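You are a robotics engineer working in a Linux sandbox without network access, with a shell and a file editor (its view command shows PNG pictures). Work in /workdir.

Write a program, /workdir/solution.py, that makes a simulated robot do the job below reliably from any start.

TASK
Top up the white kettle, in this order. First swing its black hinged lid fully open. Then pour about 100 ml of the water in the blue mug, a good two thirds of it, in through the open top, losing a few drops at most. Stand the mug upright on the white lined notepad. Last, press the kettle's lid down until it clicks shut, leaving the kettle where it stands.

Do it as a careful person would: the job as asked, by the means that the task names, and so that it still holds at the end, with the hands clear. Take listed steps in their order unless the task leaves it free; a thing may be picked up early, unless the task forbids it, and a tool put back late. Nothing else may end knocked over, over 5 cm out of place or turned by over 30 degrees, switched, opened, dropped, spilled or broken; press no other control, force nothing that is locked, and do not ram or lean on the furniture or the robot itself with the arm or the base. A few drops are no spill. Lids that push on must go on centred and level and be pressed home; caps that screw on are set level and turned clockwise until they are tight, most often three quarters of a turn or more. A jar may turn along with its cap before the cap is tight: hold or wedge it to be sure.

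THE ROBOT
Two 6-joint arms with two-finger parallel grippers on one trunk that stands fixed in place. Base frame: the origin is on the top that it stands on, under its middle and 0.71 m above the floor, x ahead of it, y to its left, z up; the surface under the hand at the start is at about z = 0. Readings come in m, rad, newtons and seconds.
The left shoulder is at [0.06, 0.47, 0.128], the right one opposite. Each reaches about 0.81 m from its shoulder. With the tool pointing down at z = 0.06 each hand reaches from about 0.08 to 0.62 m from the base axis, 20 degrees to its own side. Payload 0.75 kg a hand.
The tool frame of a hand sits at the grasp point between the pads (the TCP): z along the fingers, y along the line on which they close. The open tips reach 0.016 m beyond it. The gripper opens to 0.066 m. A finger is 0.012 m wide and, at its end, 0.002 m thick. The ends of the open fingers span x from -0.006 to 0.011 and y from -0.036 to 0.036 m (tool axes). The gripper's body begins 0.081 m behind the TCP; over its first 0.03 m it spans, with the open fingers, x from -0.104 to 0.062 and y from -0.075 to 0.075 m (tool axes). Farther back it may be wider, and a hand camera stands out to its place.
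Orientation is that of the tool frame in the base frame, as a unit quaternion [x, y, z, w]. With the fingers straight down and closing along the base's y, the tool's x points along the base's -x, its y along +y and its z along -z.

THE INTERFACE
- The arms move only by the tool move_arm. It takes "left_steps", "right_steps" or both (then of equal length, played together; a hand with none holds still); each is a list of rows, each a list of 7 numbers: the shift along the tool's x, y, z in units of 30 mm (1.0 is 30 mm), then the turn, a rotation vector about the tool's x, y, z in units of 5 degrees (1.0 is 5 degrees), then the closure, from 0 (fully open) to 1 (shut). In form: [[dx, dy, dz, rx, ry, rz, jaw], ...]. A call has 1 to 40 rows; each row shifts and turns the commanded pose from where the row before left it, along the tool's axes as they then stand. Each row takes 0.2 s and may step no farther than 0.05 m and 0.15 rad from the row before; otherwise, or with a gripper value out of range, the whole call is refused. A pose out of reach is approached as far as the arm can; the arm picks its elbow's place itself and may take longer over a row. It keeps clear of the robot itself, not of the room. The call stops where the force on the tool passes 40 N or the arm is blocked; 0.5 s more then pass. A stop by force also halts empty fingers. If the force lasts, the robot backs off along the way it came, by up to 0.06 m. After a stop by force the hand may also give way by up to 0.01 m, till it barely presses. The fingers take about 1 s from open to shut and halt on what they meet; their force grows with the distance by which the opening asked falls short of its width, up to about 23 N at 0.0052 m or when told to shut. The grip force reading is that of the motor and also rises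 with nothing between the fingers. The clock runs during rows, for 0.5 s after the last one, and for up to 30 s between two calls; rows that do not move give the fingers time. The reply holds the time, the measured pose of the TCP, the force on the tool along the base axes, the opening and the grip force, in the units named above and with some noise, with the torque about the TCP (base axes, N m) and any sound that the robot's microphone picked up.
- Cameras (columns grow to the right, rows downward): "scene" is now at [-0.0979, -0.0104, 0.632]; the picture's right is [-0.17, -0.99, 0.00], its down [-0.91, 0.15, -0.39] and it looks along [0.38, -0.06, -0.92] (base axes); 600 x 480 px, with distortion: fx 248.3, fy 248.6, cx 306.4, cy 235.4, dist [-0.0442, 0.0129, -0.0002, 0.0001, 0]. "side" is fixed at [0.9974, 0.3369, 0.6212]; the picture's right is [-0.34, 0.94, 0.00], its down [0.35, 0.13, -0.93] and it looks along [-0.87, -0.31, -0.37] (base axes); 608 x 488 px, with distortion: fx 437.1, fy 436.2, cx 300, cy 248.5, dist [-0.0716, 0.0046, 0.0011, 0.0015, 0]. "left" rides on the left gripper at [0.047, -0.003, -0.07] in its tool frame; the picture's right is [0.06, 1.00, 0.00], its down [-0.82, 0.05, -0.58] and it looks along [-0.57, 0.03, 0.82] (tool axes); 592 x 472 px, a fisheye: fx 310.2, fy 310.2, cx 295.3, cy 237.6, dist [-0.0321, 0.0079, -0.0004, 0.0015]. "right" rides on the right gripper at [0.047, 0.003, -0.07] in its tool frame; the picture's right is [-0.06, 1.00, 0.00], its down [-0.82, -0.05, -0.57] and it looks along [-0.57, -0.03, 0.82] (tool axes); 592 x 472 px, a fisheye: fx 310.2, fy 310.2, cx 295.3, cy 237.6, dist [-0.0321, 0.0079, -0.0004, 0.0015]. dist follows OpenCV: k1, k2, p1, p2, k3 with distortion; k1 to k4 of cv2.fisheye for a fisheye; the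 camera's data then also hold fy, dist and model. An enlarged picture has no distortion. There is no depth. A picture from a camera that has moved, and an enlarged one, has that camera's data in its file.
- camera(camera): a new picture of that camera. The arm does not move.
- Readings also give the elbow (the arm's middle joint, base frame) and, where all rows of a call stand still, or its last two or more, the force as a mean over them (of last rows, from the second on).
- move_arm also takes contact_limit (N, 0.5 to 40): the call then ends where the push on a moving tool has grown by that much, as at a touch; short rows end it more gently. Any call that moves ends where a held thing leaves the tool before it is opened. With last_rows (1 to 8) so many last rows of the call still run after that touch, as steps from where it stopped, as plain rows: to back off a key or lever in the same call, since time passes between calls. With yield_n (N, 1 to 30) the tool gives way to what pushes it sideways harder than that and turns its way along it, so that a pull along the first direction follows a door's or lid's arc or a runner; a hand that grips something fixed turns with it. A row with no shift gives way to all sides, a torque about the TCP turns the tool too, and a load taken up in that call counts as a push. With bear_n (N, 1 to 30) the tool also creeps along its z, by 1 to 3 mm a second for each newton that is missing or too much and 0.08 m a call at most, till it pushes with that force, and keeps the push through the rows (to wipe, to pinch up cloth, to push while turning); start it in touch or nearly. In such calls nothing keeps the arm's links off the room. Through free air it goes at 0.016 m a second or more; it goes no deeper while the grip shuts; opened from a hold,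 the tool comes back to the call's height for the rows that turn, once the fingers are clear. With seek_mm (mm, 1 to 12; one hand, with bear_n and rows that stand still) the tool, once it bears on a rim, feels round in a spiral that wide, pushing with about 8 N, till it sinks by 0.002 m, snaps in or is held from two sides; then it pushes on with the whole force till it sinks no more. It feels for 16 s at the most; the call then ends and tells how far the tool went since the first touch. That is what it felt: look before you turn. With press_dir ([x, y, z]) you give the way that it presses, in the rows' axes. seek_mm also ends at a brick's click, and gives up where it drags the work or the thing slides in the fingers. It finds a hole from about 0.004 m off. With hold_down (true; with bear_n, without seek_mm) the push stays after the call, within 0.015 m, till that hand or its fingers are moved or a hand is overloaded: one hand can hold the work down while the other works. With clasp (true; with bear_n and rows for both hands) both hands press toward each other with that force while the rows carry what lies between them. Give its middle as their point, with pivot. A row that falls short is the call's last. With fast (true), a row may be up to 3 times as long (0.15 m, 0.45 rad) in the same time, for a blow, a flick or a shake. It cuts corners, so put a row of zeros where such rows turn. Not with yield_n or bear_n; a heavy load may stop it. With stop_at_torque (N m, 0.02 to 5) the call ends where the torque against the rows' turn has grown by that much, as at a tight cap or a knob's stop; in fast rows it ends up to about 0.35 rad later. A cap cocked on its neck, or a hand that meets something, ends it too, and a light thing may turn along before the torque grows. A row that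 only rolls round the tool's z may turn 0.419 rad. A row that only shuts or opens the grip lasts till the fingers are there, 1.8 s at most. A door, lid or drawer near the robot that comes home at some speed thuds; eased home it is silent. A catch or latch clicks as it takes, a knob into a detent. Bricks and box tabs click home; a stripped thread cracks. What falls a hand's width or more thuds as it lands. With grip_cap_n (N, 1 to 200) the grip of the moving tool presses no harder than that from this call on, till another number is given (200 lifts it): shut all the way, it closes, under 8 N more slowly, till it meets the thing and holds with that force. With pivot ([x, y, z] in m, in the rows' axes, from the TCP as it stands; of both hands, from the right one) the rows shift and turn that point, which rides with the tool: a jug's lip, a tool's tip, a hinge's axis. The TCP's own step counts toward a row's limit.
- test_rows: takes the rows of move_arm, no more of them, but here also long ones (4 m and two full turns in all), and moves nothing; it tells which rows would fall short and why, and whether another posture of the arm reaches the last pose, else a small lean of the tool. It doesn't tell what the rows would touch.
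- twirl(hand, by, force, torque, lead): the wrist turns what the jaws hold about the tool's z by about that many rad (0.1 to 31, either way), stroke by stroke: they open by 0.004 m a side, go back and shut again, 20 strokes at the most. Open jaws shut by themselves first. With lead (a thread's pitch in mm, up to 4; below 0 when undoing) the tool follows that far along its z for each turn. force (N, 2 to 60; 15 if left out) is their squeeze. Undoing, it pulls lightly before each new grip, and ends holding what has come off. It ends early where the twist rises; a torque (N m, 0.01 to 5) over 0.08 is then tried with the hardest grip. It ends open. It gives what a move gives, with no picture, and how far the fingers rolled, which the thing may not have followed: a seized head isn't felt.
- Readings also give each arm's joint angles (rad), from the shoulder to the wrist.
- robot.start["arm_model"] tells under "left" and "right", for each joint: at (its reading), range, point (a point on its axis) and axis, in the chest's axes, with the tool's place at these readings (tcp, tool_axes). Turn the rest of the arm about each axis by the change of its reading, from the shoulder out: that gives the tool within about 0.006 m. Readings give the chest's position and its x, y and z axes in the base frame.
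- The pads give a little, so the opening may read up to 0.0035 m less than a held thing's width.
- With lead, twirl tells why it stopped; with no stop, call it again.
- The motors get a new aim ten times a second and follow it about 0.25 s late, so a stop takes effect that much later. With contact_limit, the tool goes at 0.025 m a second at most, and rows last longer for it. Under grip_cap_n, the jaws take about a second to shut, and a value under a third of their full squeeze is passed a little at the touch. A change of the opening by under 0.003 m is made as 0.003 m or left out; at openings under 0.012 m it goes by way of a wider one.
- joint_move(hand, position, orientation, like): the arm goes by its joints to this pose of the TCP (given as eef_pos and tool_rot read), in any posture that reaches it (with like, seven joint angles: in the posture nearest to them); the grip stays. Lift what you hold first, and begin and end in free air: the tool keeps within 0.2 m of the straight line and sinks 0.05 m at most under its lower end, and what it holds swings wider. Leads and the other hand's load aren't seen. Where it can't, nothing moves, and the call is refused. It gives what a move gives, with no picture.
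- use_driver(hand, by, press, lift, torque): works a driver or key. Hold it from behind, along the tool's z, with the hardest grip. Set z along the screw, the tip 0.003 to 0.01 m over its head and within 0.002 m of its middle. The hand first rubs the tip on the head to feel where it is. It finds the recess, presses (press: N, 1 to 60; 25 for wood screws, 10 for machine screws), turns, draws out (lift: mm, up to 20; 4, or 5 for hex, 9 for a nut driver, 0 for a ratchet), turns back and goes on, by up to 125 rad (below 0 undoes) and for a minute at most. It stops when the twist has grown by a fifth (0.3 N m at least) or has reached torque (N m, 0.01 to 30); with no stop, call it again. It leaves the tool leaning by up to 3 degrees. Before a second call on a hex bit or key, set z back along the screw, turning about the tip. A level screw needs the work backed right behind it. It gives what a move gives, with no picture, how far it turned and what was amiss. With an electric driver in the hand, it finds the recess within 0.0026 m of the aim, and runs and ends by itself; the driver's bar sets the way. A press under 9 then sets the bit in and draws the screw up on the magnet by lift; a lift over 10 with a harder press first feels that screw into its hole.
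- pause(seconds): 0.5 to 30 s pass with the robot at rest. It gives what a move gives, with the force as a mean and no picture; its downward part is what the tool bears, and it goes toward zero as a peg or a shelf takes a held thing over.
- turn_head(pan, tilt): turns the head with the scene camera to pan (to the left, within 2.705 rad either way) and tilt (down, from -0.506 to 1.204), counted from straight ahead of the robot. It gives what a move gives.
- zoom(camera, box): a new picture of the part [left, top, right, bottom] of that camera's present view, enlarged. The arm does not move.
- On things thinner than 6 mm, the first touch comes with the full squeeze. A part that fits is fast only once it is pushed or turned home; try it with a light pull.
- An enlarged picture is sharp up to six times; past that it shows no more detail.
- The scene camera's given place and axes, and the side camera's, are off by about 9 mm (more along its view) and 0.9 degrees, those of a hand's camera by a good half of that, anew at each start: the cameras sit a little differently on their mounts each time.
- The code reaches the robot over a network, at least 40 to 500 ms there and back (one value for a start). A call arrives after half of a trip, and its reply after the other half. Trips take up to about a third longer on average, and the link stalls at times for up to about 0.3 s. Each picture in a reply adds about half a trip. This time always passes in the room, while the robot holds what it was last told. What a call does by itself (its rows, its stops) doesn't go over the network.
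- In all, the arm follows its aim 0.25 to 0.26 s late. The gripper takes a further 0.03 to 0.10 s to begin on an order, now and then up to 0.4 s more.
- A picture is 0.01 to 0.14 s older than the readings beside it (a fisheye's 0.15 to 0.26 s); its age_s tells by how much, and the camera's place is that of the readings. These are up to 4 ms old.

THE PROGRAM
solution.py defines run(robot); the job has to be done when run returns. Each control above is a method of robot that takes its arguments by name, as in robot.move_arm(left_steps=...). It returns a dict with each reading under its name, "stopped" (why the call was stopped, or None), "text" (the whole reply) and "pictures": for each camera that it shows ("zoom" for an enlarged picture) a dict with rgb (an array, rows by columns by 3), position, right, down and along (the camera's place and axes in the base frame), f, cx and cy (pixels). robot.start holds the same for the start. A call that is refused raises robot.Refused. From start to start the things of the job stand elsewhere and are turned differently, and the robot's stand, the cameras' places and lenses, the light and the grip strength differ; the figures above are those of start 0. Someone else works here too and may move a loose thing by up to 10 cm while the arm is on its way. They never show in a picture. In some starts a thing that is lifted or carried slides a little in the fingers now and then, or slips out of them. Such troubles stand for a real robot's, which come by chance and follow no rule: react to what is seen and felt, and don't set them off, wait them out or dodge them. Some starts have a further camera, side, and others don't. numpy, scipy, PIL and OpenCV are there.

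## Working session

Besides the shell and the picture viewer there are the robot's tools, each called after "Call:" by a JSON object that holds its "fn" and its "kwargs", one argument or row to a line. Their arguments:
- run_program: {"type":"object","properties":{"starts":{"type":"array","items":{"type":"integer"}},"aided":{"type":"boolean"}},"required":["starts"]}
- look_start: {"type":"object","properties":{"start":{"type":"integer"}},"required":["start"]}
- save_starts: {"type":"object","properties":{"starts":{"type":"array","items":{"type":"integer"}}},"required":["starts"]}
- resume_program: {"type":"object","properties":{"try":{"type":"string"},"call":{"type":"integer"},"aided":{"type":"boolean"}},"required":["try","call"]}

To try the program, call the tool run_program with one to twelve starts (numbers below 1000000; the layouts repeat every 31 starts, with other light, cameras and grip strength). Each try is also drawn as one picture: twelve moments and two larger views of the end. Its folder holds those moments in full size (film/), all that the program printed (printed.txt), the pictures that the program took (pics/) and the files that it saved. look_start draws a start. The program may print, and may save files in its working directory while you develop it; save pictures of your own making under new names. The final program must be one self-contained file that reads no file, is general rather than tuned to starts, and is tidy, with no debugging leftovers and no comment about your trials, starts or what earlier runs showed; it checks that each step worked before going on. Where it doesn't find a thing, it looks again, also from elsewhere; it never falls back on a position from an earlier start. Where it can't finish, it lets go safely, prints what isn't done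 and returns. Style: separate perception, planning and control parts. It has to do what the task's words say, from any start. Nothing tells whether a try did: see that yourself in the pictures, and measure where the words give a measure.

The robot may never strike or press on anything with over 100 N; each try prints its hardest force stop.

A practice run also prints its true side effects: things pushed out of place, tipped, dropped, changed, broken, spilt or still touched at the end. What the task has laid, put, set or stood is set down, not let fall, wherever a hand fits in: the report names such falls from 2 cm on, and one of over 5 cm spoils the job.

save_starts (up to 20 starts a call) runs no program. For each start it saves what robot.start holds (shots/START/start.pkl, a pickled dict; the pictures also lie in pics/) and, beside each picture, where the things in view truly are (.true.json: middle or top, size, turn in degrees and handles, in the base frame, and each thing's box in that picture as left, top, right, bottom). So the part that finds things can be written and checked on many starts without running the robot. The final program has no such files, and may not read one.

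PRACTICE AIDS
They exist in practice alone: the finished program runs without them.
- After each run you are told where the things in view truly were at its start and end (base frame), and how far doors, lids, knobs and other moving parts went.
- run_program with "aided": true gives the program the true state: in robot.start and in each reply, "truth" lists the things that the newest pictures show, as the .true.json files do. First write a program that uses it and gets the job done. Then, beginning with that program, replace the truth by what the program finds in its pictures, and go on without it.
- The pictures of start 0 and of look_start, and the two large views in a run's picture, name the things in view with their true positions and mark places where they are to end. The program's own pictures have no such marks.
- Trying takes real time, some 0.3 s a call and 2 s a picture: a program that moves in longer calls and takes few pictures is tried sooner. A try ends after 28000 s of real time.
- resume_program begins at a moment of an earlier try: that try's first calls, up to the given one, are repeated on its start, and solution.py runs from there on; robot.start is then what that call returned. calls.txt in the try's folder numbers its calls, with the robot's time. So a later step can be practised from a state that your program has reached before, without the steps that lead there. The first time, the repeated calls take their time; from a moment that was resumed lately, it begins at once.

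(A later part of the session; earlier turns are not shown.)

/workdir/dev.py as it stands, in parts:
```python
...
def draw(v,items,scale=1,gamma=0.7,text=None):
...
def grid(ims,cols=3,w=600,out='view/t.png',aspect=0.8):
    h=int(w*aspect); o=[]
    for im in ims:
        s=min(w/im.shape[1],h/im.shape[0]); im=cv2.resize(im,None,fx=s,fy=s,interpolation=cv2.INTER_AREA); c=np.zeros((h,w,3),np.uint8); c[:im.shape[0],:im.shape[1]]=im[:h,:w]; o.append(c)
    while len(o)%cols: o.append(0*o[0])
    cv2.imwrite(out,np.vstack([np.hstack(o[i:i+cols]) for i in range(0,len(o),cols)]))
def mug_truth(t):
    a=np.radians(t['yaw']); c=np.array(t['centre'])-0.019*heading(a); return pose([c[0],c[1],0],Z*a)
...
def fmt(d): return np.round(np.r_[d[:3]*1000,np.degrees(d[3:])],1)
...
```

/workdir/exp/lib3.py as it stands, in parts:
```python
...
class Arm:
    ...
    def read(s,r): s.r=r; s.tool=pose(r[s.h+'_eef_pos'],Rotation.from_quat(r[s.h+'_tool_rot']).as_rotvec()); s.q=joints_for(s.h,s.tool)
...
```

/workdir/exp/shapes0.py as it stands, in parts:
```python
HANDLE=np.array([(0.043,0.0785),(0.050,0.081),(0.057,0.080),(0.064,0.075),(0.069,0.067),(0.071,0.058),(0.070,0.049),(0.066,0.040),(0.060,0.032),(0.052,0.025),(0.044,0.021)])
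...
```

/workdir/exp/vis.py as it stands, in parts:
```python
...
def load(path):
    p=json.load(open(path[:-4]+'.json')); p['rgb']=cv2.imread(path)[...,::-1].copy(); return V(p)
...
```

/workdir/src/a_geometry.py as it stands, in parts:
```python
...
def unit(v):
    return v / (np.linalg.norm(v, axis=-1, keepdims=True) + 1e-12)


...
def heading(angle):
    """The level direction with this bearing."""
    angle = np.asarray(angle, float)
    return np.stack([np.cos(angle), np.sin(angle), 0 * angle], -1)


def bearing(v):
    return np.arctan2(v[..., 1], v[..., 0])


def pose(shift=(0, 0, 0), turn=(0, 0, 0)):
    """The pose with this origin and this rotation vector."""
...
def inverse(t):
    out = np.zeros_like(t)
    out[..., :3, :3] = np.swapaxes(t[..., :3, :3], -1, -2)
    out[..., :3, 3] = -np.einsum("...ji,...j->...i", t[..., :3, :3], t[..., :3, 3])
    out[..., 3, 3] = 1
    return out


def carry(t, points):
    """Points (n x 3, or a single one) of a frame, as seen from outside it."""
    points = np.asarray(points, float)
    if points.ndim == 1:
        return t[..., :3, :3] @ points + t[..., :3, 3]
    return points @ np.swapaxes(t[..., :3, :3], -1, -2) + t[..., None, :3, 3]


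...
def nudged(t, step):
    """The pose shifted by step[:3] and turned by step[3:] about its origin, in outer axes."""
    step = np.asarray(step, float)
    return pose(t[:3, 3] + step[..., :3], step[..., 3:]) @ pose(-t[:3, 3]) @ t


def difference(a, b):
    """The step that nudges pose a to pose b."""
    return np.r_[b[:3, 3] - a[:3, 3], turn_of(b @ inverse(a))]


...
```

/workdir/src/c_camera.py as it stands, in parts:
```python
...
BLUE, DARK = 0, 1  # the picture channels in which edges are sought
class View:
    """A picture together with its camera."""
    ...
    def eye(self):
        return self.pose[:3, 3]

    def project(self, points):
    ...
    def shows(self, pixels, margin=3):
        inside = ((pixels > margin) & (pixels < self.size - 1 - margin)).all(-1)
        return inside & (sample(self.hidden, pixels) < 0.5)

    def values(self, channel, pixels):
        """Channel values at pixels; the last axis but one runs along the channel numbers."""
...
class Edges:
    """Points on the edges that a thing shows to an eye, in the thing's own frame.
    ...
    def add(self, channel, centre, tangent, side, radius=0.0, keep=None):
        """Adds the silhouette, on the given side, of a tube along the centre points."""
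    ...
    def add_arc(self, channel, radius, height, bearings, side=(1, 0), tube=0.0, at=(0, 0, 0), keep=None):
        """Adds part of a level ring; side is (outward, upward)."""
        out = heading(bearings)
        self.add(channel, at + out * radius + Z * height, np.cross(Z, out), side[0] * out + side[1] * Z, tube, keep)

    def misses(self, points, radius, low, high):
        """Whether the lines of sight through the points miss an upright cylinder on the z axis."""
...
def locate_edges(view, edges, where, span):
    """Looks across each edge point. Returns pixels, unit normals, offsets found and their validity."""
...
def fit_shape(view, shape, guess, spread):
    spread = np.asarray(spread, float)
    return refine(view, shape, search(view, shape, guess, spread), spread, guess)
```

View /workdir/view/t.png

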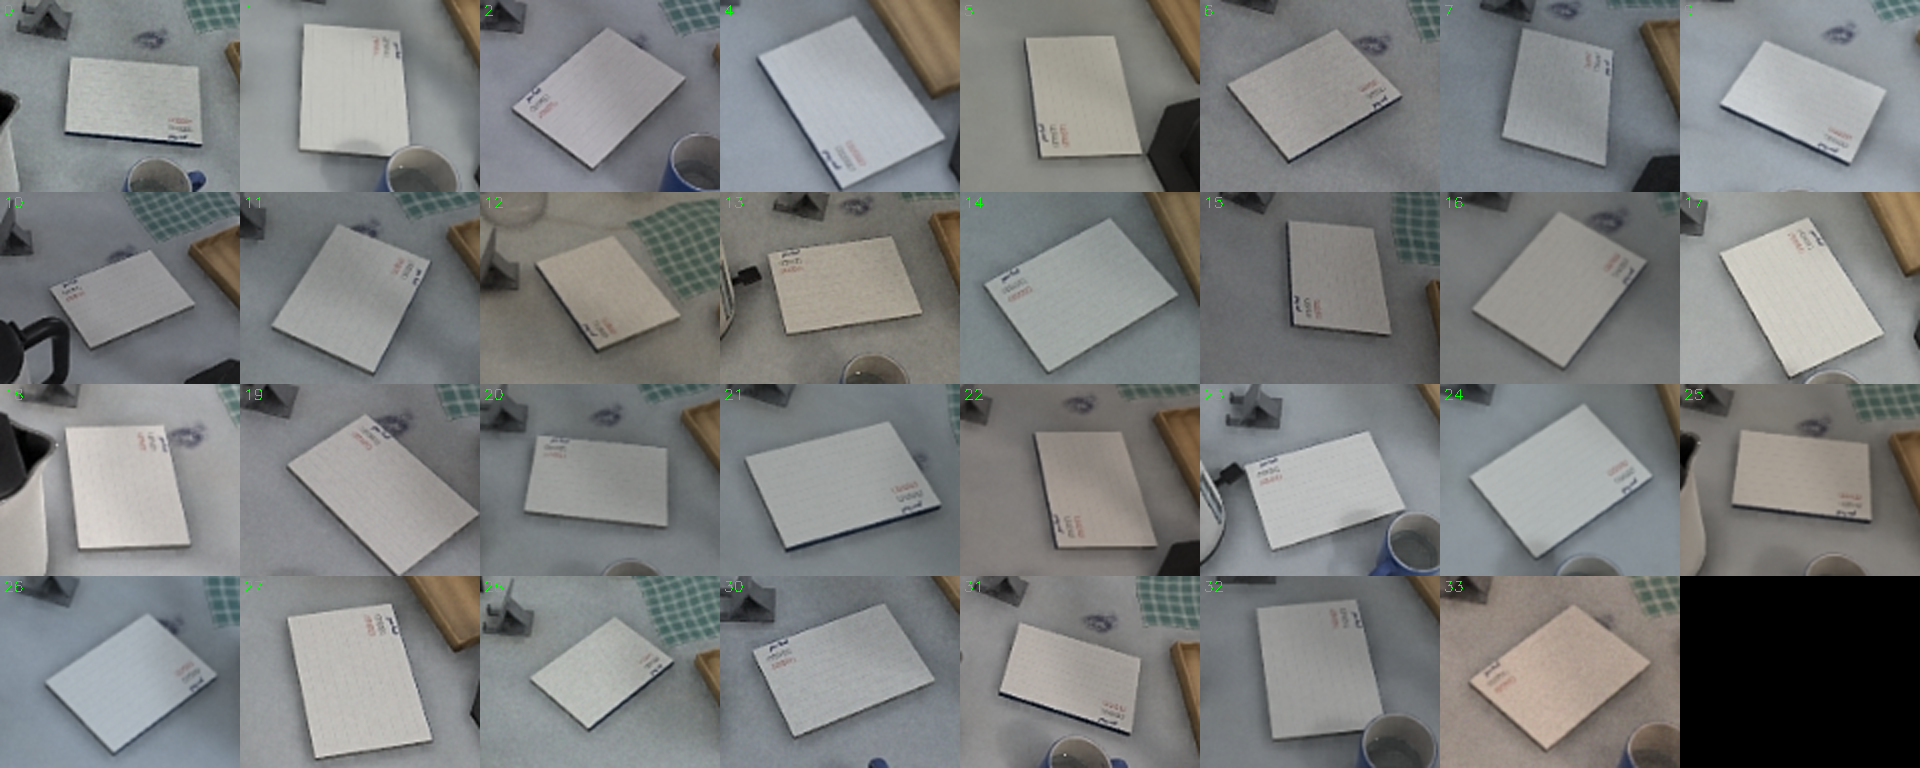

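```bash
cd /workdir && cat > exp/mfit.py <<'E'
for f in 'src/a_geometry.py src/b_kinematics.py src/b_solids.py src/c_camera.py exp/shapes0.py dev.py'.split(): exec(open(f).read())
from scipy.optimize import least_squares
exec(open('exp/kfit2.py').read().split('def hcurve')[0].split('\n',3)[3])
H0=HANDLE[1:-1]
def model(x,eye):
    rr,r0,sl,rf,zf,hw,hr=x[:7]; c=np.insert(x[7:].reshape(-1,2),1,0,1)
    e=Edges(eye); near=bearing(eye); rho=np.hypot(*eye[:2])
    e.add_arc(BLUE,rr,0.0949,np.linspace(0,2*np.pi,60,endpoint=False),side=(-1,0))
    z=np.linspace(0.012,0.088,16); side=heading(near+np.pi/2)
    for s in (1,-1): e.add(BLUE,z[:,None]*Z,Z,s*side,r0+sl*z)
    half=np.arccos(min(1,0.037/rho))*0.8
    e.add_arc(BLUE,rf,zf,near+np.linspace(-half,half,20),side=(1,-1),tube=0.003)
    ok=np.r_[np.full(60,eye[2]>0.105),np.full(52,rho>0.045)]
    t=np.gradient(c,axis=0); n=np.cross(unit(t),Y); across=unit(np.cross(t,eye-c)); r=np.hypot(hw*across[:,1],hr*(across*n).sum(1))
    for s in (1,-1): e.add(BLUE,c,t,s*across,r)
    return e,np.r_[ok,e.misses(e.point[112:],0.042,0,0.095)]
x0=np.r_[0.0374,0.0369,0.023,0.034,0.006,0.0072,0.0048,H0.ravel()]; sig=np.r_[0.0003,0.0005,0.005,0.001,0.002,0.002,0.002,np.full(H0.size,0.003)]
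V=[]
for run in ('012_start18','009_start18','008_start18','013_start0','013_start7'):
    L=pickle.load(open(f'runs/{run}/log.pkl','rb'))
    for k,r in L:
        if k in('move','grasp'): continue
        T=r['truth'] if isinstance(r['truth'],dict) else {t['name']:t for t in r['truth']}
        if 'mug' not in T or T['mug']['tilt']>0 or T['mug']['centre'][2]>0.06: continue
        v=View(r['pic'] if 'pic' in r else list(r['pictures'].values())[0]); M=pose(Z*(T['mug']['centre'][2]-0.048))@mug_truth(T['mug'])
        if 'pose' in r: v.pose=r['pose']
        u=v.project(carry(M,Z*0.05)); d=np.linalg.norm(v.eye-M[:3,3])
        if v.focal[0]/d<1300 or not v.shows(u[None])[0]: continue
        F=fit_shape(v,mug_edges,M,[0.015]*3+[0.04]*3)
        if F.share>0.55 and F.count>70: v.T=F.pose; v.M=M; V.append(v); print(run,k,fmt(difference(M,F.pose)),round(F.share,2))
V=V[:22]; x=np.r_[x0,np.zeros(6*len(V))]; n=len(x0)
for span in (9,6,4,3,3):
    obs=[]
    for i,v in enumerate(V):
        T=nudged(v.T,x[n+6*i:][:6]); e,ok=model(x[:n],carry(inverse(T),v.eye)); px,ac,f,o=locate_edges(v,e,T,span); obs.append((px+ac*f[:,None],ac,ok&o))
    def res(x):
        r=[]
        for i,(v,o) in enumerate(zip(V,obs)):
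            T=nudged(v.T,x[n+6*i:][:6]); e,ok=model(x[:n],carry(inverse(T),v.eye)); r.append(((v.project(carry(T,e.point))-o[0])*o[1]).sum(1)*o[2]); r.append(difference(v.M,T)/np.r_[[0.02]*3,[0.04]*3])
        return np.r_[np.concatenate(r),(x[:n]-x0)/sig*2]
    from scipy.sparse import lil_matrix
    m=len(res(x)); S=lil_matrix((m,len(x))); S[:,:n]=1; per=(m-n)//len(V)
    for i in range(len(V)): S[per*i:per*(i+1),n+6*i:n+6*i+6]=1
    o=least_squares(res,x,loss='cauchy',f_scale=max(0.6,span/5),x_scale=np.r_[sig,np.full(6*len(V),0.005)],max_nfev=8,jac_sparsity=S); x=o.x; r=o.fun[:-n]; print(np.median(np.abs(r[r!=0])))
print(np.round(x[:7],4),np.round(x[7:n].reshape(-1,2),4).tolist())
ims=[]
for i,v in enumerate(V):
    T=nudged(v.T,x[n+6*i:][:6]); e,ok=model(x[:n],carry(inverse(T),v.eye)); ims.append(draw(v,[carry(T,e.point[ok])]))
grid(ims[::2][:8],4,490)
E
time python3 exp/mfit.py
```

```text
012_start18 scenezoom [-20.5   0.1  27.7   0.3   0.4   0.4] 0.8
012_start18 look [17.2 -6.9 -5.  -1.7 -3.9  2.2] 0.78
012_start18 look [15.7 -5.8 -2.6 -1.6 -4.4  2.7] 0.75
012_start18 look [11.6 -4.8 -1.8 -1.7 -3.8  3.7] 0.69
012_start18 look [  7.6 -12.9   2.7  -3.5  -2.4   2.4] 0.74
012_start18 scenezoom [-23.5   5.2  22.4   0.3   0.4   0.4] 0.85
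009_start18 look [15.4 -8.2 -4.5 -1.9 -3.6  2.4] 0.74
009_start18 look [13.3 -7.3 -2.8 -1.7 -4.   2.9] 0.67
009_start18 look [ 9.6 -5.8 -2.  -1.5 -4.   3.3] 0.65
009_start18 sidezoom [ 14.8 -16.2   2.3   0.3  -0.8  -0.3] 0.71
009_start18 sidezoom [ 15.4 -16.8   2.8   0.1  -0.4  -0.1] 0.84
009_start18 look [  3.7 -10.4 -14.   -2.2  -4.1   2.2] 0.84
009_start18 look [ 0.1 -8.  -8.5 -2.  -4.2  2.4] 0.66
009_start18 sidezoom [ 14.9 -16.5   2.3   0.1  -0.3   0.8] 0.7
009_start18 look [  9.9 -10.  -10.5  -1.9  -4.4  -0. ] 0.88
009_start18 look [ 5.7 -8.  -7.7 -1.8 -4.4  0. ] 0.72
009_start18 sidezoom [ 14.2 -15.3   1.3   0.   -0.5   0.6] 0.77
009_start18 look [ 6.6 -4.4 -6.3 -1.3 -4.5  0.8] 0.88
009_start18 sidezoom [ 14.7 -16.3   1.9  -0.   -0.5   0.1] 0.62
009_start18 sidezoom [ 15.2 -18.5   3.1   0.3  -0.3   1.2] 0.94
008_start18 sidezoom [ 18.9 -20.1   5.    0.2  -0.6   0.6] 0.83
008_start18 scenezoom [-20.6  -0.3  27.8   0.    0.4   0.1] 0.8
008_start18 sidezoom [ 18.9 -20.6   5.    0.3  -0.5   0.4] 0.84
008_start18 scenezoom [-20.   -0.9  26.4   0.3   0.4   0.5] 0.75
013_start0 look [ 6.  -0.   3.1 -0.3 -1.5  3.4] 0.74
013_start0 look [ 5.3 -0.1  2.6 -0.4 -1.4  4.2] 0.71
013_start0 look [ 4.1 -0.1  2.2 -0.3 -1.4  4.6] 0.68
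013_start7 look [  9.9 -37.    1.6  -5.4   1.4  -3.1] 0.86
013_start7 look [ 10.9 -33.5   1.1  -5.4   1.7   0. ] 0.8
0.3868087838471917
0.37022587105984806
0.3464699249599753
0.3400626517224508
0.33949844983056954
[0.0374 0.0368 0.0219 0.034  0.0057 0.007  0.004 ] [[0.05, 0.081], [0.0569, 0.0798], [0.0635, 0.0746], [0.0683, 0.0667], [0.0705, 0.058], [0.0698, 0.0491], [0.0656, 0.0402], [0.0599, 0.0321], [0.0524, 0.0246]]
real	0m46.050s
user	0m44.599s
sys	0m1.356s
```

View /workdir/view/t.png

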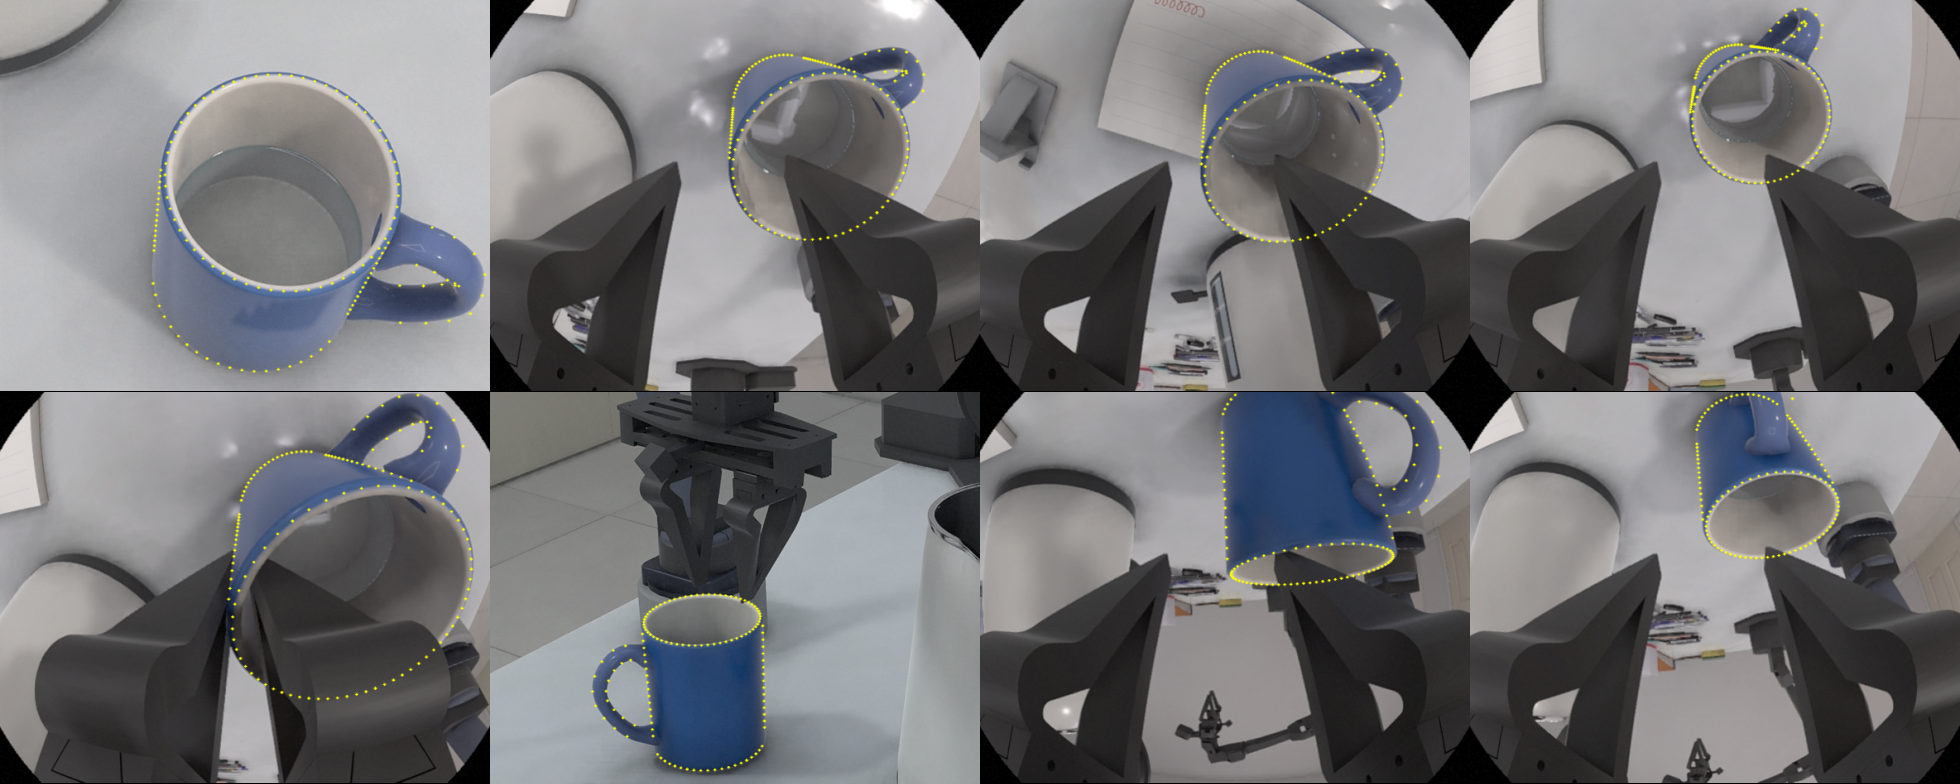

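```bash
cd /workdir; ls; ls src exp runs; wc -l src/* exp/*; cat src/a_geometry.py src/b_kinematics.py
```

```text
dev.py
exp
mont.py
pics
rs.py
runs
shots
solution.py
src
start0
summ.py
tile.py
view
exp:
an1.py
an2.py
an3.py
e1.py
e2.py
e3.py
e4.py
e5.py
e6.py
g1.py
g2.py
g3.py
g4.py
g5.py
kfit.py
kfit2.py
kviews.pkl
lib.py
lib2.py
lib3.py
mfit.py
shapes0.py
v1.py
vis.py

runs:
003_start0
004_start0
005_start0
006_start0
007_start18
008_start18
009_start18
010_start0
011_start0
012_start18
013_start0
013_start7

src:
a_geometry.py
b_kinematics.py
b_solids.py
c_camera.py
e_room.py
      93 src/a_geometry.py
      44 src/b_kinematics.py
      95 src/b_solids.py
     188 src/c_camera.py
      80 src/e_room.py
      30 exp/an1.py
      12 exp/an2.py
      18 exp/an3.py
      28 exp/e1.py
      17 exp/e2.py
      28 exp/e3.py
      28 exp/e4.py
      38 exp/e5.py
      45 exp/e6.py
      28 exp/g1.py
       6 exp/g2.py
      37 exp/g3.py
      24 exp/g4.py
      51 exp/g5.py
      66 exp/kfit.py
      84 exp/kfit2.py
  121432 exp/kviews.pkl
      95 exp/lib.py
      61 exp/lib2.py
      53 exp/lib3.py
      49 exp/mfit.py
      23 exp/shapes0.py
       5 exp/v1.py
      91 exp/vis.py
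  122849 total
import cv2
import numpy as np
from scipy.spatial.transform import Rotation

# =====================================================================================
# Geometry. A pose is a 4 x 4 matrix; most helpers also take stacks of them.
# =====================================================================================

X, Y, Z = np.eye(3)
DEG = np.pi / 180


def unit(v):
    return v / (np.linalg.norm(v, axis=-1, keepdims=True) + 1e-12)


def wrap(angle):
    return (angle + np.pi) % (2 * np.pi) - np.pi


def heading(angle):
    """The level direction with this bearing."""
    angle = np.asarray(angle, float)
    return np.stack([np.cos(angle), np.sin(angle), 0 * angle], -1)


def bearing(v):
    return np.arctan2(v[..., 1], v[..., 0])


def pose(shift=(0, 0, 0), turn=(0, 0, 0)):
    """The pose with this origin and this rotation vector."""
    shift, turn = np.broadcast_arrays(np.asarray(shift, float), np.asarray(turn, float))
    out = np.zeros(shift.shape[:-1] + (4, 4))
    rot = Rotation.from_rotvec(turn.reshape(-1, 3).copy()).as_matrix()
    out[..., :3, :3] = rot.reshape(shift.shape + (3,))
    out[..., :3, 3] = shift
    out[..., 3, 3] = 1
    return out


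def spin(axis, angle, about=(0, 0, 0)):
    """The turn by an angle about an axis through a point."""
    about = np.asarray(about, float)
    return pose(about, np.asarray(angle, float)[..., None] * axis) @ pose(-about)


def inverse(t):
    out = np.zeros_like(t)
    out[..., :3, :3] = np.swapaxes(t[..., :3, :3], -1, -2)
    out[..., :3, 3] = -np.einsum("...ji,...j->...i", t[..., :3, :3], t[..., :3, 3])
    out[..., 3, 3] = 1
    return out


def carry(t, points):
    """Points (n x 3, or a single one) of a frame, as seen from outside it."""
    points = np.asarray(points, float)
    if points.ndim == 1:
        return t[..., :3, :3] @ points + t[..., :3, 3]
    return points @ np.swapaxes(t[..., :3, :3], -1, -2) + t[..., None, :3, 3]


def turn_of(t):
    return Rotation.from_matrix(t[:3, :3]).as_rotvec()


def nudged(t, step):
    """The pose shifted by step[:3] and turned by step[3:] about its origin, in outer axes."""
    step = np.asarray(step, float)
    return pose(t[:3, 3] + step[..., :3], step[..., 3:]) @ pose(-t[:3, 3]) @ t


def difference(a, b):
    """The step that nudges pose a to pose b."""
    return np.r_[b[:3, 3] - a[:3, 3], turn_of(b @ inverse(a))]


def distance(a, b):
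    """How far apart two poses are: (metres, radians)."""
    step = difference(a, b)
    return np.linalg.norm(step[:3]), np.linalg.norm(step[3:])


def tilt_of(t):
    return np.arccos(np.clip(t[..., 2, 2], -1, 1))


def standing(t, height=0.0):
    """The upright pose at this height with the same place and bearing."""
    return pose([t[0, 3], t[1, 3], height], Z * np.arctan2(t[1, 0] - t[0, 1], t[0, 0] + t[1, 1]))


# =====================================================================================
# The arms' kinematics. Joints: waist, shoulder, elbow, forearm roll, wrist pitch, roll.
# =====================================================================================

HANDS = ("left", "right")
SHOULDER = {"left": np.array([0.06, 0.47, 0.128]), "right": np.array([0.06, -0.47, 0.128])}
UPPER_ARM, FOREARM, HAND = np.array([0.06, 0.0, 0.3]), 0.3, 0.2
LOWEST = np.array([-3.054, -1.815, 0.035, -3.054, -1.833, -3.054])
HIGHEST = np.array([3.054, 1.222, 3.107, 3.054, 2.199, 3.054])


def links(hand, joints):
    """The poses of the upper arm, the forearm and the tool."""
    q = np.moveaxis(np.asarray(joints, float), -1, 0)[..., None]
    upper = pose(SHOULDER[hand], q[0] * Z) @ pose(turn=q[1] * Y)
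    fore = upper @ pose(UPPER_ARM, q[2] * Y) @ pose(turn=q[3] * Z)
    return upper, fore, fore @ pose(FOREARM * Z, q[4] * Y) @ pose(HAND * Z, q[5] * Z)


def tool_at(hand, joints):
    return links(hand, joints)[2]


def joints_for(hand, tool):
    """The joints that put the tool at a pose, or stretch toward it."""
    wrist = carry(tool, -HAND * Z) - SHOULDER[hand]
    upper, lean = np.linalg.norm(UPPER_ARM), np.arctan2(UPPER_ARM[0], UPPER_ARM[2])
    elbow = np.arccos(np.clip(((wrist**2).sum(-1) - upper**2 - FOREARM**2) / (2 * upper * FOREARM), -1, 1))
    rise = np.arctan2(np.hypot(wrist[..., 0], wrist[..., 1]), wrist[..., 2])
    rise -= np.arctan2(FOREARM * np.sin(elbow), upper + FOREARM * np.cos(elbow))
    m = inverse(spin(Z, bearing(wrist)) @ spin(Y, rise + elbow)) @ tool
    return np.stack([bearing(wrist), rise - lean, elbow + lean,
                     bearing(m[..., :3, 2]), tilt_of(m), np.arctan2(m[..., 2, 1], -m[..., 2, 0])], -1)


def joints_along(hand, tools):
    """The joints along paths of poses (the last stacking axis), with no jumps in the rolls."""
    return np.unwrap(joints_for(hand, tools), axis=-2)


def freedom(joints):
    """The angle left to the nearest joint limit, straight elbow or straight wrist."""
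    limits = np.minimum(joints - LOWEST, HIGHEST - joints).min(-1)
    return np.minimum(limits, np.minimum(joints[..., 2] - 0.45, joints[..., 4] - 0.2))
```

```bash
cd /workdir; cat src/b_solids.py src/c_camera.py
```

```text
# =====================================================================================
# The things' shapes. Each frame stands on the table under the thing's axis, x toward its handle.
# =====================================================================================

MUG_HEIGHT, MUG_RADIUS = 0.095, 0.039
MUG_HANDLE = np.insert([(0.043, 0.0785), (0.050, 0.081), (0.057, 0.080), (0.064, 0.075), (0.069, 0.067),
                        (0.071, 0.058), (0.070, 0.049), (0.066, 0.040), (0.060, 0.032), (0.052, 0.025),
                        (0.044, 0.021)], 1, 0, axis=1)
KETTLE_HEIGHT = 0.196
HINGE, KNOB = np.array([0.0585, 0, 0.199]), np.array([-0.016, 0, 0.222])
LID_OPEN = 82 * DEG
PAD_SIZE = np.array([0.2, 0.14, 0.01])


def lid_at(angle):
    return spin(Y, angle, HINGE)


def corner(a, b):
    """The signed distance from a solid bounded by two faces at right angles, given theirs."""
    return np.hypot(np.maximum(a, 0), np.maximum(b, 0)) + np.minimum(np.maximum(a, b), 0)


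def radius_of(p):
    return np.hypot(p[..., 0], p[..., 1])


def from_rod(p, a, b):
    a, along = np.asarray(a, float), np.subtract(b, a)
    share = np.clip((p - a) @ along / (along @ along), 0, 1)
    return np.linalg.norm(p - a - share[..., None] * along, axis=-1)


def from_kettle_body(p):
    wall = radius_of(p) - np.interp(p[..., 2], [0.03, KETTLE_HEIGHT], [0.078, 0.058])
    spout = 0.5 * (-0.082 - p[..., 0]) + 0.8 * np.abs(p[..., 1]) + 0.35 * (KETTLE_HEIGHT - p[..., 2]) - 0.003
    return corner(np.minimum(wall, np.maximum(spout, np.maximum(p[..., 0], -0.082 - p[..., 0]))), p[..., 2] - KETTLE_HEIGHT)


def from_kettle_handle(p):
    loop = corner(np.abs(p[..., 0] - 0.05) - 0.045, np.abs(p[..., 2] - 0.11) - 0.043) - 0.028
    return np.where(p[..., 0] > 0.03, np.hypot(loop, p[..., 1]) - 0.012, np.linalg.norm(p - [0.06, 0, 0.11], axis=-1))


def from_lid(p):
    """The signed distance from the lid with its knob, in the frame that swings with it."""
    r, z = radius_of(p), p[..., 2]
    dome = 0.21 - 0.01 * np.minimum(r / 0.057, 1) ** 2
    plate = corner(np.maximum(r - 0.057, -0.041 - p[..., 0]), np.maximum(0.195 - z, z - dome))
    return np.minimum(plate, corner(radius_of(p - KNOB) - 0.0115, np.abs(z - 0.217) - 0.01))


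def from_mug(p):
    body = corner(radius_of(p) - MUG_RADIUS, p[..., 2] - MUG_HEIGHT)
    return np.minimum(body, from_rod(p, (0.05, 0, 0.04), (0.05, 0, 0.06)) - 0.028)


def from_robot(p):
    """The signed distance from the camera mast and the arms' pedestals."""
    mast = np.minimum(from_rod(p, (0, 0, 0.07), (-0.165, 0, 0.58)) - 0.024, corner(radius_of(p) - 0.05, p[..., 2] - 0.075))
    mirrored = np.stack([p[..., 0], np.abs(p[..., 1]), p[..., 2]], -1)
    return np.minimum(mast, corner(radius_of(mirrored - SHOULDER["left"]) - 0.08, p[..., 2] - 0.2))


def balls(points, radius):
    points = np.reshape(points, (-1, 3))
    return np.c_[points, np.full(len(points), radius)]


def carry_balls(t, spheres):
    points = carry(t, spheres[:, :3])
    return np.concatenate([points, np.broadcast_to(spheres[:, 3:], points.shape[:-1] + (1,))], -1)


def finger_balls(gap):
    return np.array([(x, side * (gap / 2 + y), z, r) for side in (1, -1) for x, y, z, r in [
        (0.005, 0.002, 0.011, 0.006), (0.003, 0.004, 0, 0.009), (0.002, 0.007, -0.015, 0.014),
        (0, 0.012, -0.035, 0.021), (0, 0.015, -0.06, 0.028)]])


GRIPPER_BALLS = np.r_[
    balls([(x, y, -0.096) for x in (-0.012, 0.012) for y in np.linspace(-0.064, 0.064, 6)], 0.018),
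    [(0.05, 0, -0.085, 0.018), (0.035, 0, -0.105, 0.016), (-0.022, 0, -0.125, 0.03), (-0.06, 0, -0.125, 0.023),
     (-0.1, 0, -0.116, 0.036), (0, 0, -0.16, 0.034), (0, 0, -0.2, 0.036)]]
FOREARM_BALLS = balls(np.linspace(0, 0.25, 6)[:, None] * Z, 0.04)
UPPER_ARM_BALLS = balls(np.linspace(0.2, 0.3, 2)[:, None] * Z, 0.04)
MUG_BALLS = np.r_[
    balls([0.033 * heading(np.arange(12) * 30 * DEG) + z * Z for z in np.linspace(0.005, 0.09, 5)], 0.006)]
MUG_HANDLE_BALLS = balls(MUG_HANDLE[1::2], 0.008)


def arm_balls(hand, joints, tool_balls):
    upper, fore, tool = links(hand, joints)
    return np.concatenate([carry_balls(upper, UPPER_ARM_BALLS), carry_balls(fore, FOREARM_BALLS),
                           carry_balls(tool, np.r_[GRIPPER_BALLS, tool_balls])], -2)
# =====================================================================================
# Perception: cameras, and fitting the outline of a known shape to a picture
# =====================================================================================

BLUE, DARK = 0, 1  # the picture channels in which edges are sought


class View:
    """A picture together with its camera."""

    def __init__(self, picture):
        self.rgb = picture["rgb"]
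        self.size = np.array(self.rgb.shape[1::-1])
        axes = np.stack([picture["right"], picture["down"], picture["along"]], 1)
        self.pose = pose(picture["position"], Rotation.from_matrix(axes).as_rotvec())
        self.focal = np.array([picture["f"], picture.get("fy", picture["f"])])
        self.centre = np.array([picture["cx"], picture["cy"]])
        self.dist = picture.get("dist")
        self.fisheye = picture.get("model") == "fisheye"
        self.hidden = np.zeros(self.rgb.shape[:2], np.float32)
        smooth = cv2.GaussianBlur(self.rgb.astype(np.float32), (0, 0), 0.8)
        red, blue = smooth[..., 0], smooth[..., 2]
        grey = smooth.mean(2)
        self.channels = [
            (blue - red) / (blue + red + 20) / 0.12,
            -grey / np.float32(0.17 * np.percentile(grey, 85) + 1),
        ]

    @property
    def eye(self):
        return self.pose[:3, 3]

    def project(self, points):
        local = (np.asarray(points, float) - self.eye) @ self.pose[:3, :3]
        k = self.dist
        if self.fisheye:
            r = np.hypot(local[..., 0], local[..., 1]) + 1e-9
            a = np.arctan2(r, local[..., 2])
            gain = a * np.polyval([k[3], k[2], k[1], k[0], 1], a * a) / r
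            return local[..., :2] * gain[..., None] * self.focal + self.centre
        flat = local[..., :2] / np.maximum(local[..., 2:], 1e-3)
        if k is not None:
            x, y = flat[..., 0], flat[..., 1]
            r2 = np.minimum(x * x + y * y, 4.0)
            gain = np.polyval([k[4], k[1], k[0], 1], r2)
            flat = np.stack([x * gain + 2 * k[2] * x * y + k[3] * (r2 + 2 * x * x),
                             y * gain + 2 * k[3] * x * y + k[2] * (r2 + 2 * y * y)], -1)
        return flat * self.focal + self.centre

    def shows(self, pixels, margin=3):
        inside = ((pixels > margin) & (pixels < self.size - 1 - margin)).all(-1)
        return inside & (sample(self.hidden, pixels) < 0.5)

    def values(self, channel, pixels):
        """Channel values at pixels; the last axis but one runs along the channel numbers."""
        out = np.zeros(pixels.shape[:-1], np.float32)
        for number, image in enumerate(self.channels):
            mine = channel == number
            if mine.any():
                out[..., mine] = sample(image, pixels[..., mine, :])
        return out


def sample(image, pixels):
    grid = np.clip(pixels, -1e4, 1e4).astype(np.float32).reshape(-1, pixels.shape[-2], 2)
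    out = cv2.remap(image, grid[..., 0], grid[..., 1], cv2.INTER_LINEAR, borderMode=cv2.BORDER_REPLICATE)
    return out.reshape(pixels.shape[:-1])


class Edges:
    """Points on the edges that a thing shows to an eye, in the thing's own frame.

    Each has a tangent and a normal that points to the side where its channel is lower."""

    def __init__(self, eye):
        self.eye = eye
        self.point = self.tangent = self.normal = np.zeros((0, 3))
        self.channel = np.zeros(0, int)

    def add(self, channel, centre, tangent, side, radius=0.0, keep=None):
        """Adds the silhouette, on the given side, of a tube along the centre points."""
        tangent = unit(np.broadcast_to(tangent, centre.shape))
        sight = self.eye - centre
        sight = sight - tangent * (sight * tangent).sum(1, keepdims=True)
        normal = np.cross(tangent, unit(sight))
        normal *= np.where((normal * side).sum(1, keepdims=True) < 0, -1, 1)
        radius = np.reshape(radius, (-1, 1))
        lean = np.minimum(radius / np.linalg.norm(sight, axis=1, keepdims=True), 0.99)
        point = centre + radius * (normal * np.sqrt(1 - lean**2) + unit(sight) * lean)
        seen = np.ones(len(point), bool) if keep is None else keep(point)
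        self.point = np.r_[self.point, point[seen]]
        self.tangent = np.r_[self.tangent, tangent[seen]]
        self.normal = np.r_[self.normal, normal[seen]]
        self.channel = np.r_[self.channel, np.full(seen.sum(), channel)]

    def add_arc(self, channel, radius, height, bearings, side=(1, 0), tube=0.0, at=(0, 0, 0), keep=None):
        """Adds part of a level ring; side is (outward, upward)."""
        out = heading(bearings)
        self.add(channel, at + out * radius + Z * height, np.cross(Z, out), side[0] * out + side[1] * Z, tube, keep)

    def misses(self, points, radius, low, high):
        """Whether the lines of sight through the points miss an upright cylinder on the z axis."""
        sight = points - self.eye
        with np.errstate(divide="ignore", invalid="ignore"):
            ends = np.sort((np.array([low, high]) - self.eye[2]) / sight[:, 2:], 1)
        nearest = -(sight[:, :2] @ self.eye[:2]) / ((sight[:, :2] ** 2).sum(1) + 1e-12)
        along = np.clip(nearest, ends[:, 0], ends[:, 1])
        return np.linalg.norm(self.eye[:2] + along[:, None] * sight[:, :2], axis=1) > radius


def edges_for(view, shape, where):
    return shape(carry(inverse(where), view.eye))


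def contrast(view, edges, poses, reach):
    """How well the picture agrees with the edges at each of the poses, from -1 to 1."""
    inner = view.project(carry(poses, edges.point - reach * edges.normal))
    outer = view.project(carry(poses, edges.point + reach * edges.normal))
    step = np.tanh(view.values(edges.channel, inner) - view.values(edges.channel, outer))
    return (step * (view.shows(inner) & view.shows(outer))).mean(-1)


def search(view, shape, guess, spread, reaches=(0.008, 0.004, 0.002, 0.001), count=1500):
    """Random search round a guess for the pose at which a shape's outline stands out most."""
    rng = np.random.default_rng(0)
    spread = np.asarray(spread, float)
    steps = rng.normal(size=(3 * count, 6)) * spread
    for reach in np.repeat(reaches, 2):
        edges = edges_for(view, shape, nudged(guess, steps[0]))
        doubt = ((steps / (spread + 1e-9)) ** 2).sum(1)
        score = contrast(view, edges, nudged(guess, steps), reach) - 0.003 * doubt
        elite = steps[np.argsort(-score)[:30]]
        pairs = rng.integers(0, len(elite), (3, count))
        jitter = rng.normal(size=(count, 6)) * np.minimum(spread, reach * np.repeat([0.4, 8], 3))
        steps = np.r_[elite, elite[pairs[0] // 2] + 0.5 * (elite[pairs[1]] - elite[pairs[2]]) + jitter]
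    return nudged(guess, steps[0])


def locate_edges(view, edges, where, span):
    """Looks across each edge point. Returns pixels, unit normals, offsets found and their validity."""
    pixel = view.project(carry(where, edges.point))
    along = unit(view.project(carry(where, edges.point + 1e-4 * edges.tangent)) - pixel)
    across = along[:, ::-1] * [1, -1]
    outward = view.project(carry(where, edges.point + 1e-4 * edges.normal)) - pixel
    across *= np.where((across * outward).sum(1, keepdims=True) < 0, -1, 1)
    offsets = np.arange(-span - 1, span + 1.01, 0.5)
    profile = view.values(edges.channel, pixel + offsets[:, None, None] * across)
    drop, offsets = profile[:-4] - profile[4:], offsets[2:-2]
    best = np.argmax(drop * (1 - 0.6 * (offsets[:, None] / span) ** 2), 0).clip(1, len(offsets) - 2)
    before, peak, after = (drop[best + k, np.arange(len(best))] for k in (-1, 0, 1))
    found = offsets[best] + np.clip(0.25 * (before - after) / np.minimum(before - 2 * peak + after, -1e-6), -0.5, 0.5)
    return pixel, across, found, (peak > 0.15) & view.shows(pixel + found[:, None] * across)


class Fit:
    """A fitted pose, with the share and number of visible edge points that lie on true edges."""

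    def __init__(self, where, share, count):
        self.pose, self.share, self.count = where, share, count

    def good(self, share=0.6, count=40):
        return self.share >= share and self.count >= count


def refine(view, shape, start, spread, guess=None, spans=(10, 7, 5, 3, 3)):
    """Pulls a shape's outline onto the picture's edges; spread is the doubt about the guess."""
    where, guess = start, start if guess is None else guess
    spread = np.maximum(spread, 1e-6)
    for span in spans:
        edges = edges_for(view, shape, where)
        pixel, across, found, valid = locate_edges(view, edges, where, span)
        moved = view.project(carry(nudged(where, np.eye(6) * 1e-5), edges.point))
        slope = ((moved - pixel) * across).sum(-1).T / 1e-5
        step, off = np.zeros(6), difference(guess, where)
        for scale in np.array([1.0, 0.5, 0.3, 0.2, 0.2]) * span:
            weight = 0.3 * valid / (1 + ((found - slope @ step) / scale) ** 2) ** 2
            normal = (slope.T * weight) @ slope + np.diag(spread**-2.0)
            step = np.linalg.solve(normal, (slope.T * weight) @ found - off / spread**2)
        where = nudged(where, step)
    hits = (valid & (np.abs(found - slope @ step) < 1.5)).sum()
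    return Fit(where, hits / max(view.shows(pixel).sum(), 1), hits)


def fit_shape(view, shape, guess, spread):
    spread = np.asarray(spread, float)
    return refine(view, shape, search(view, shape, guess, spread), spread, guess)
```

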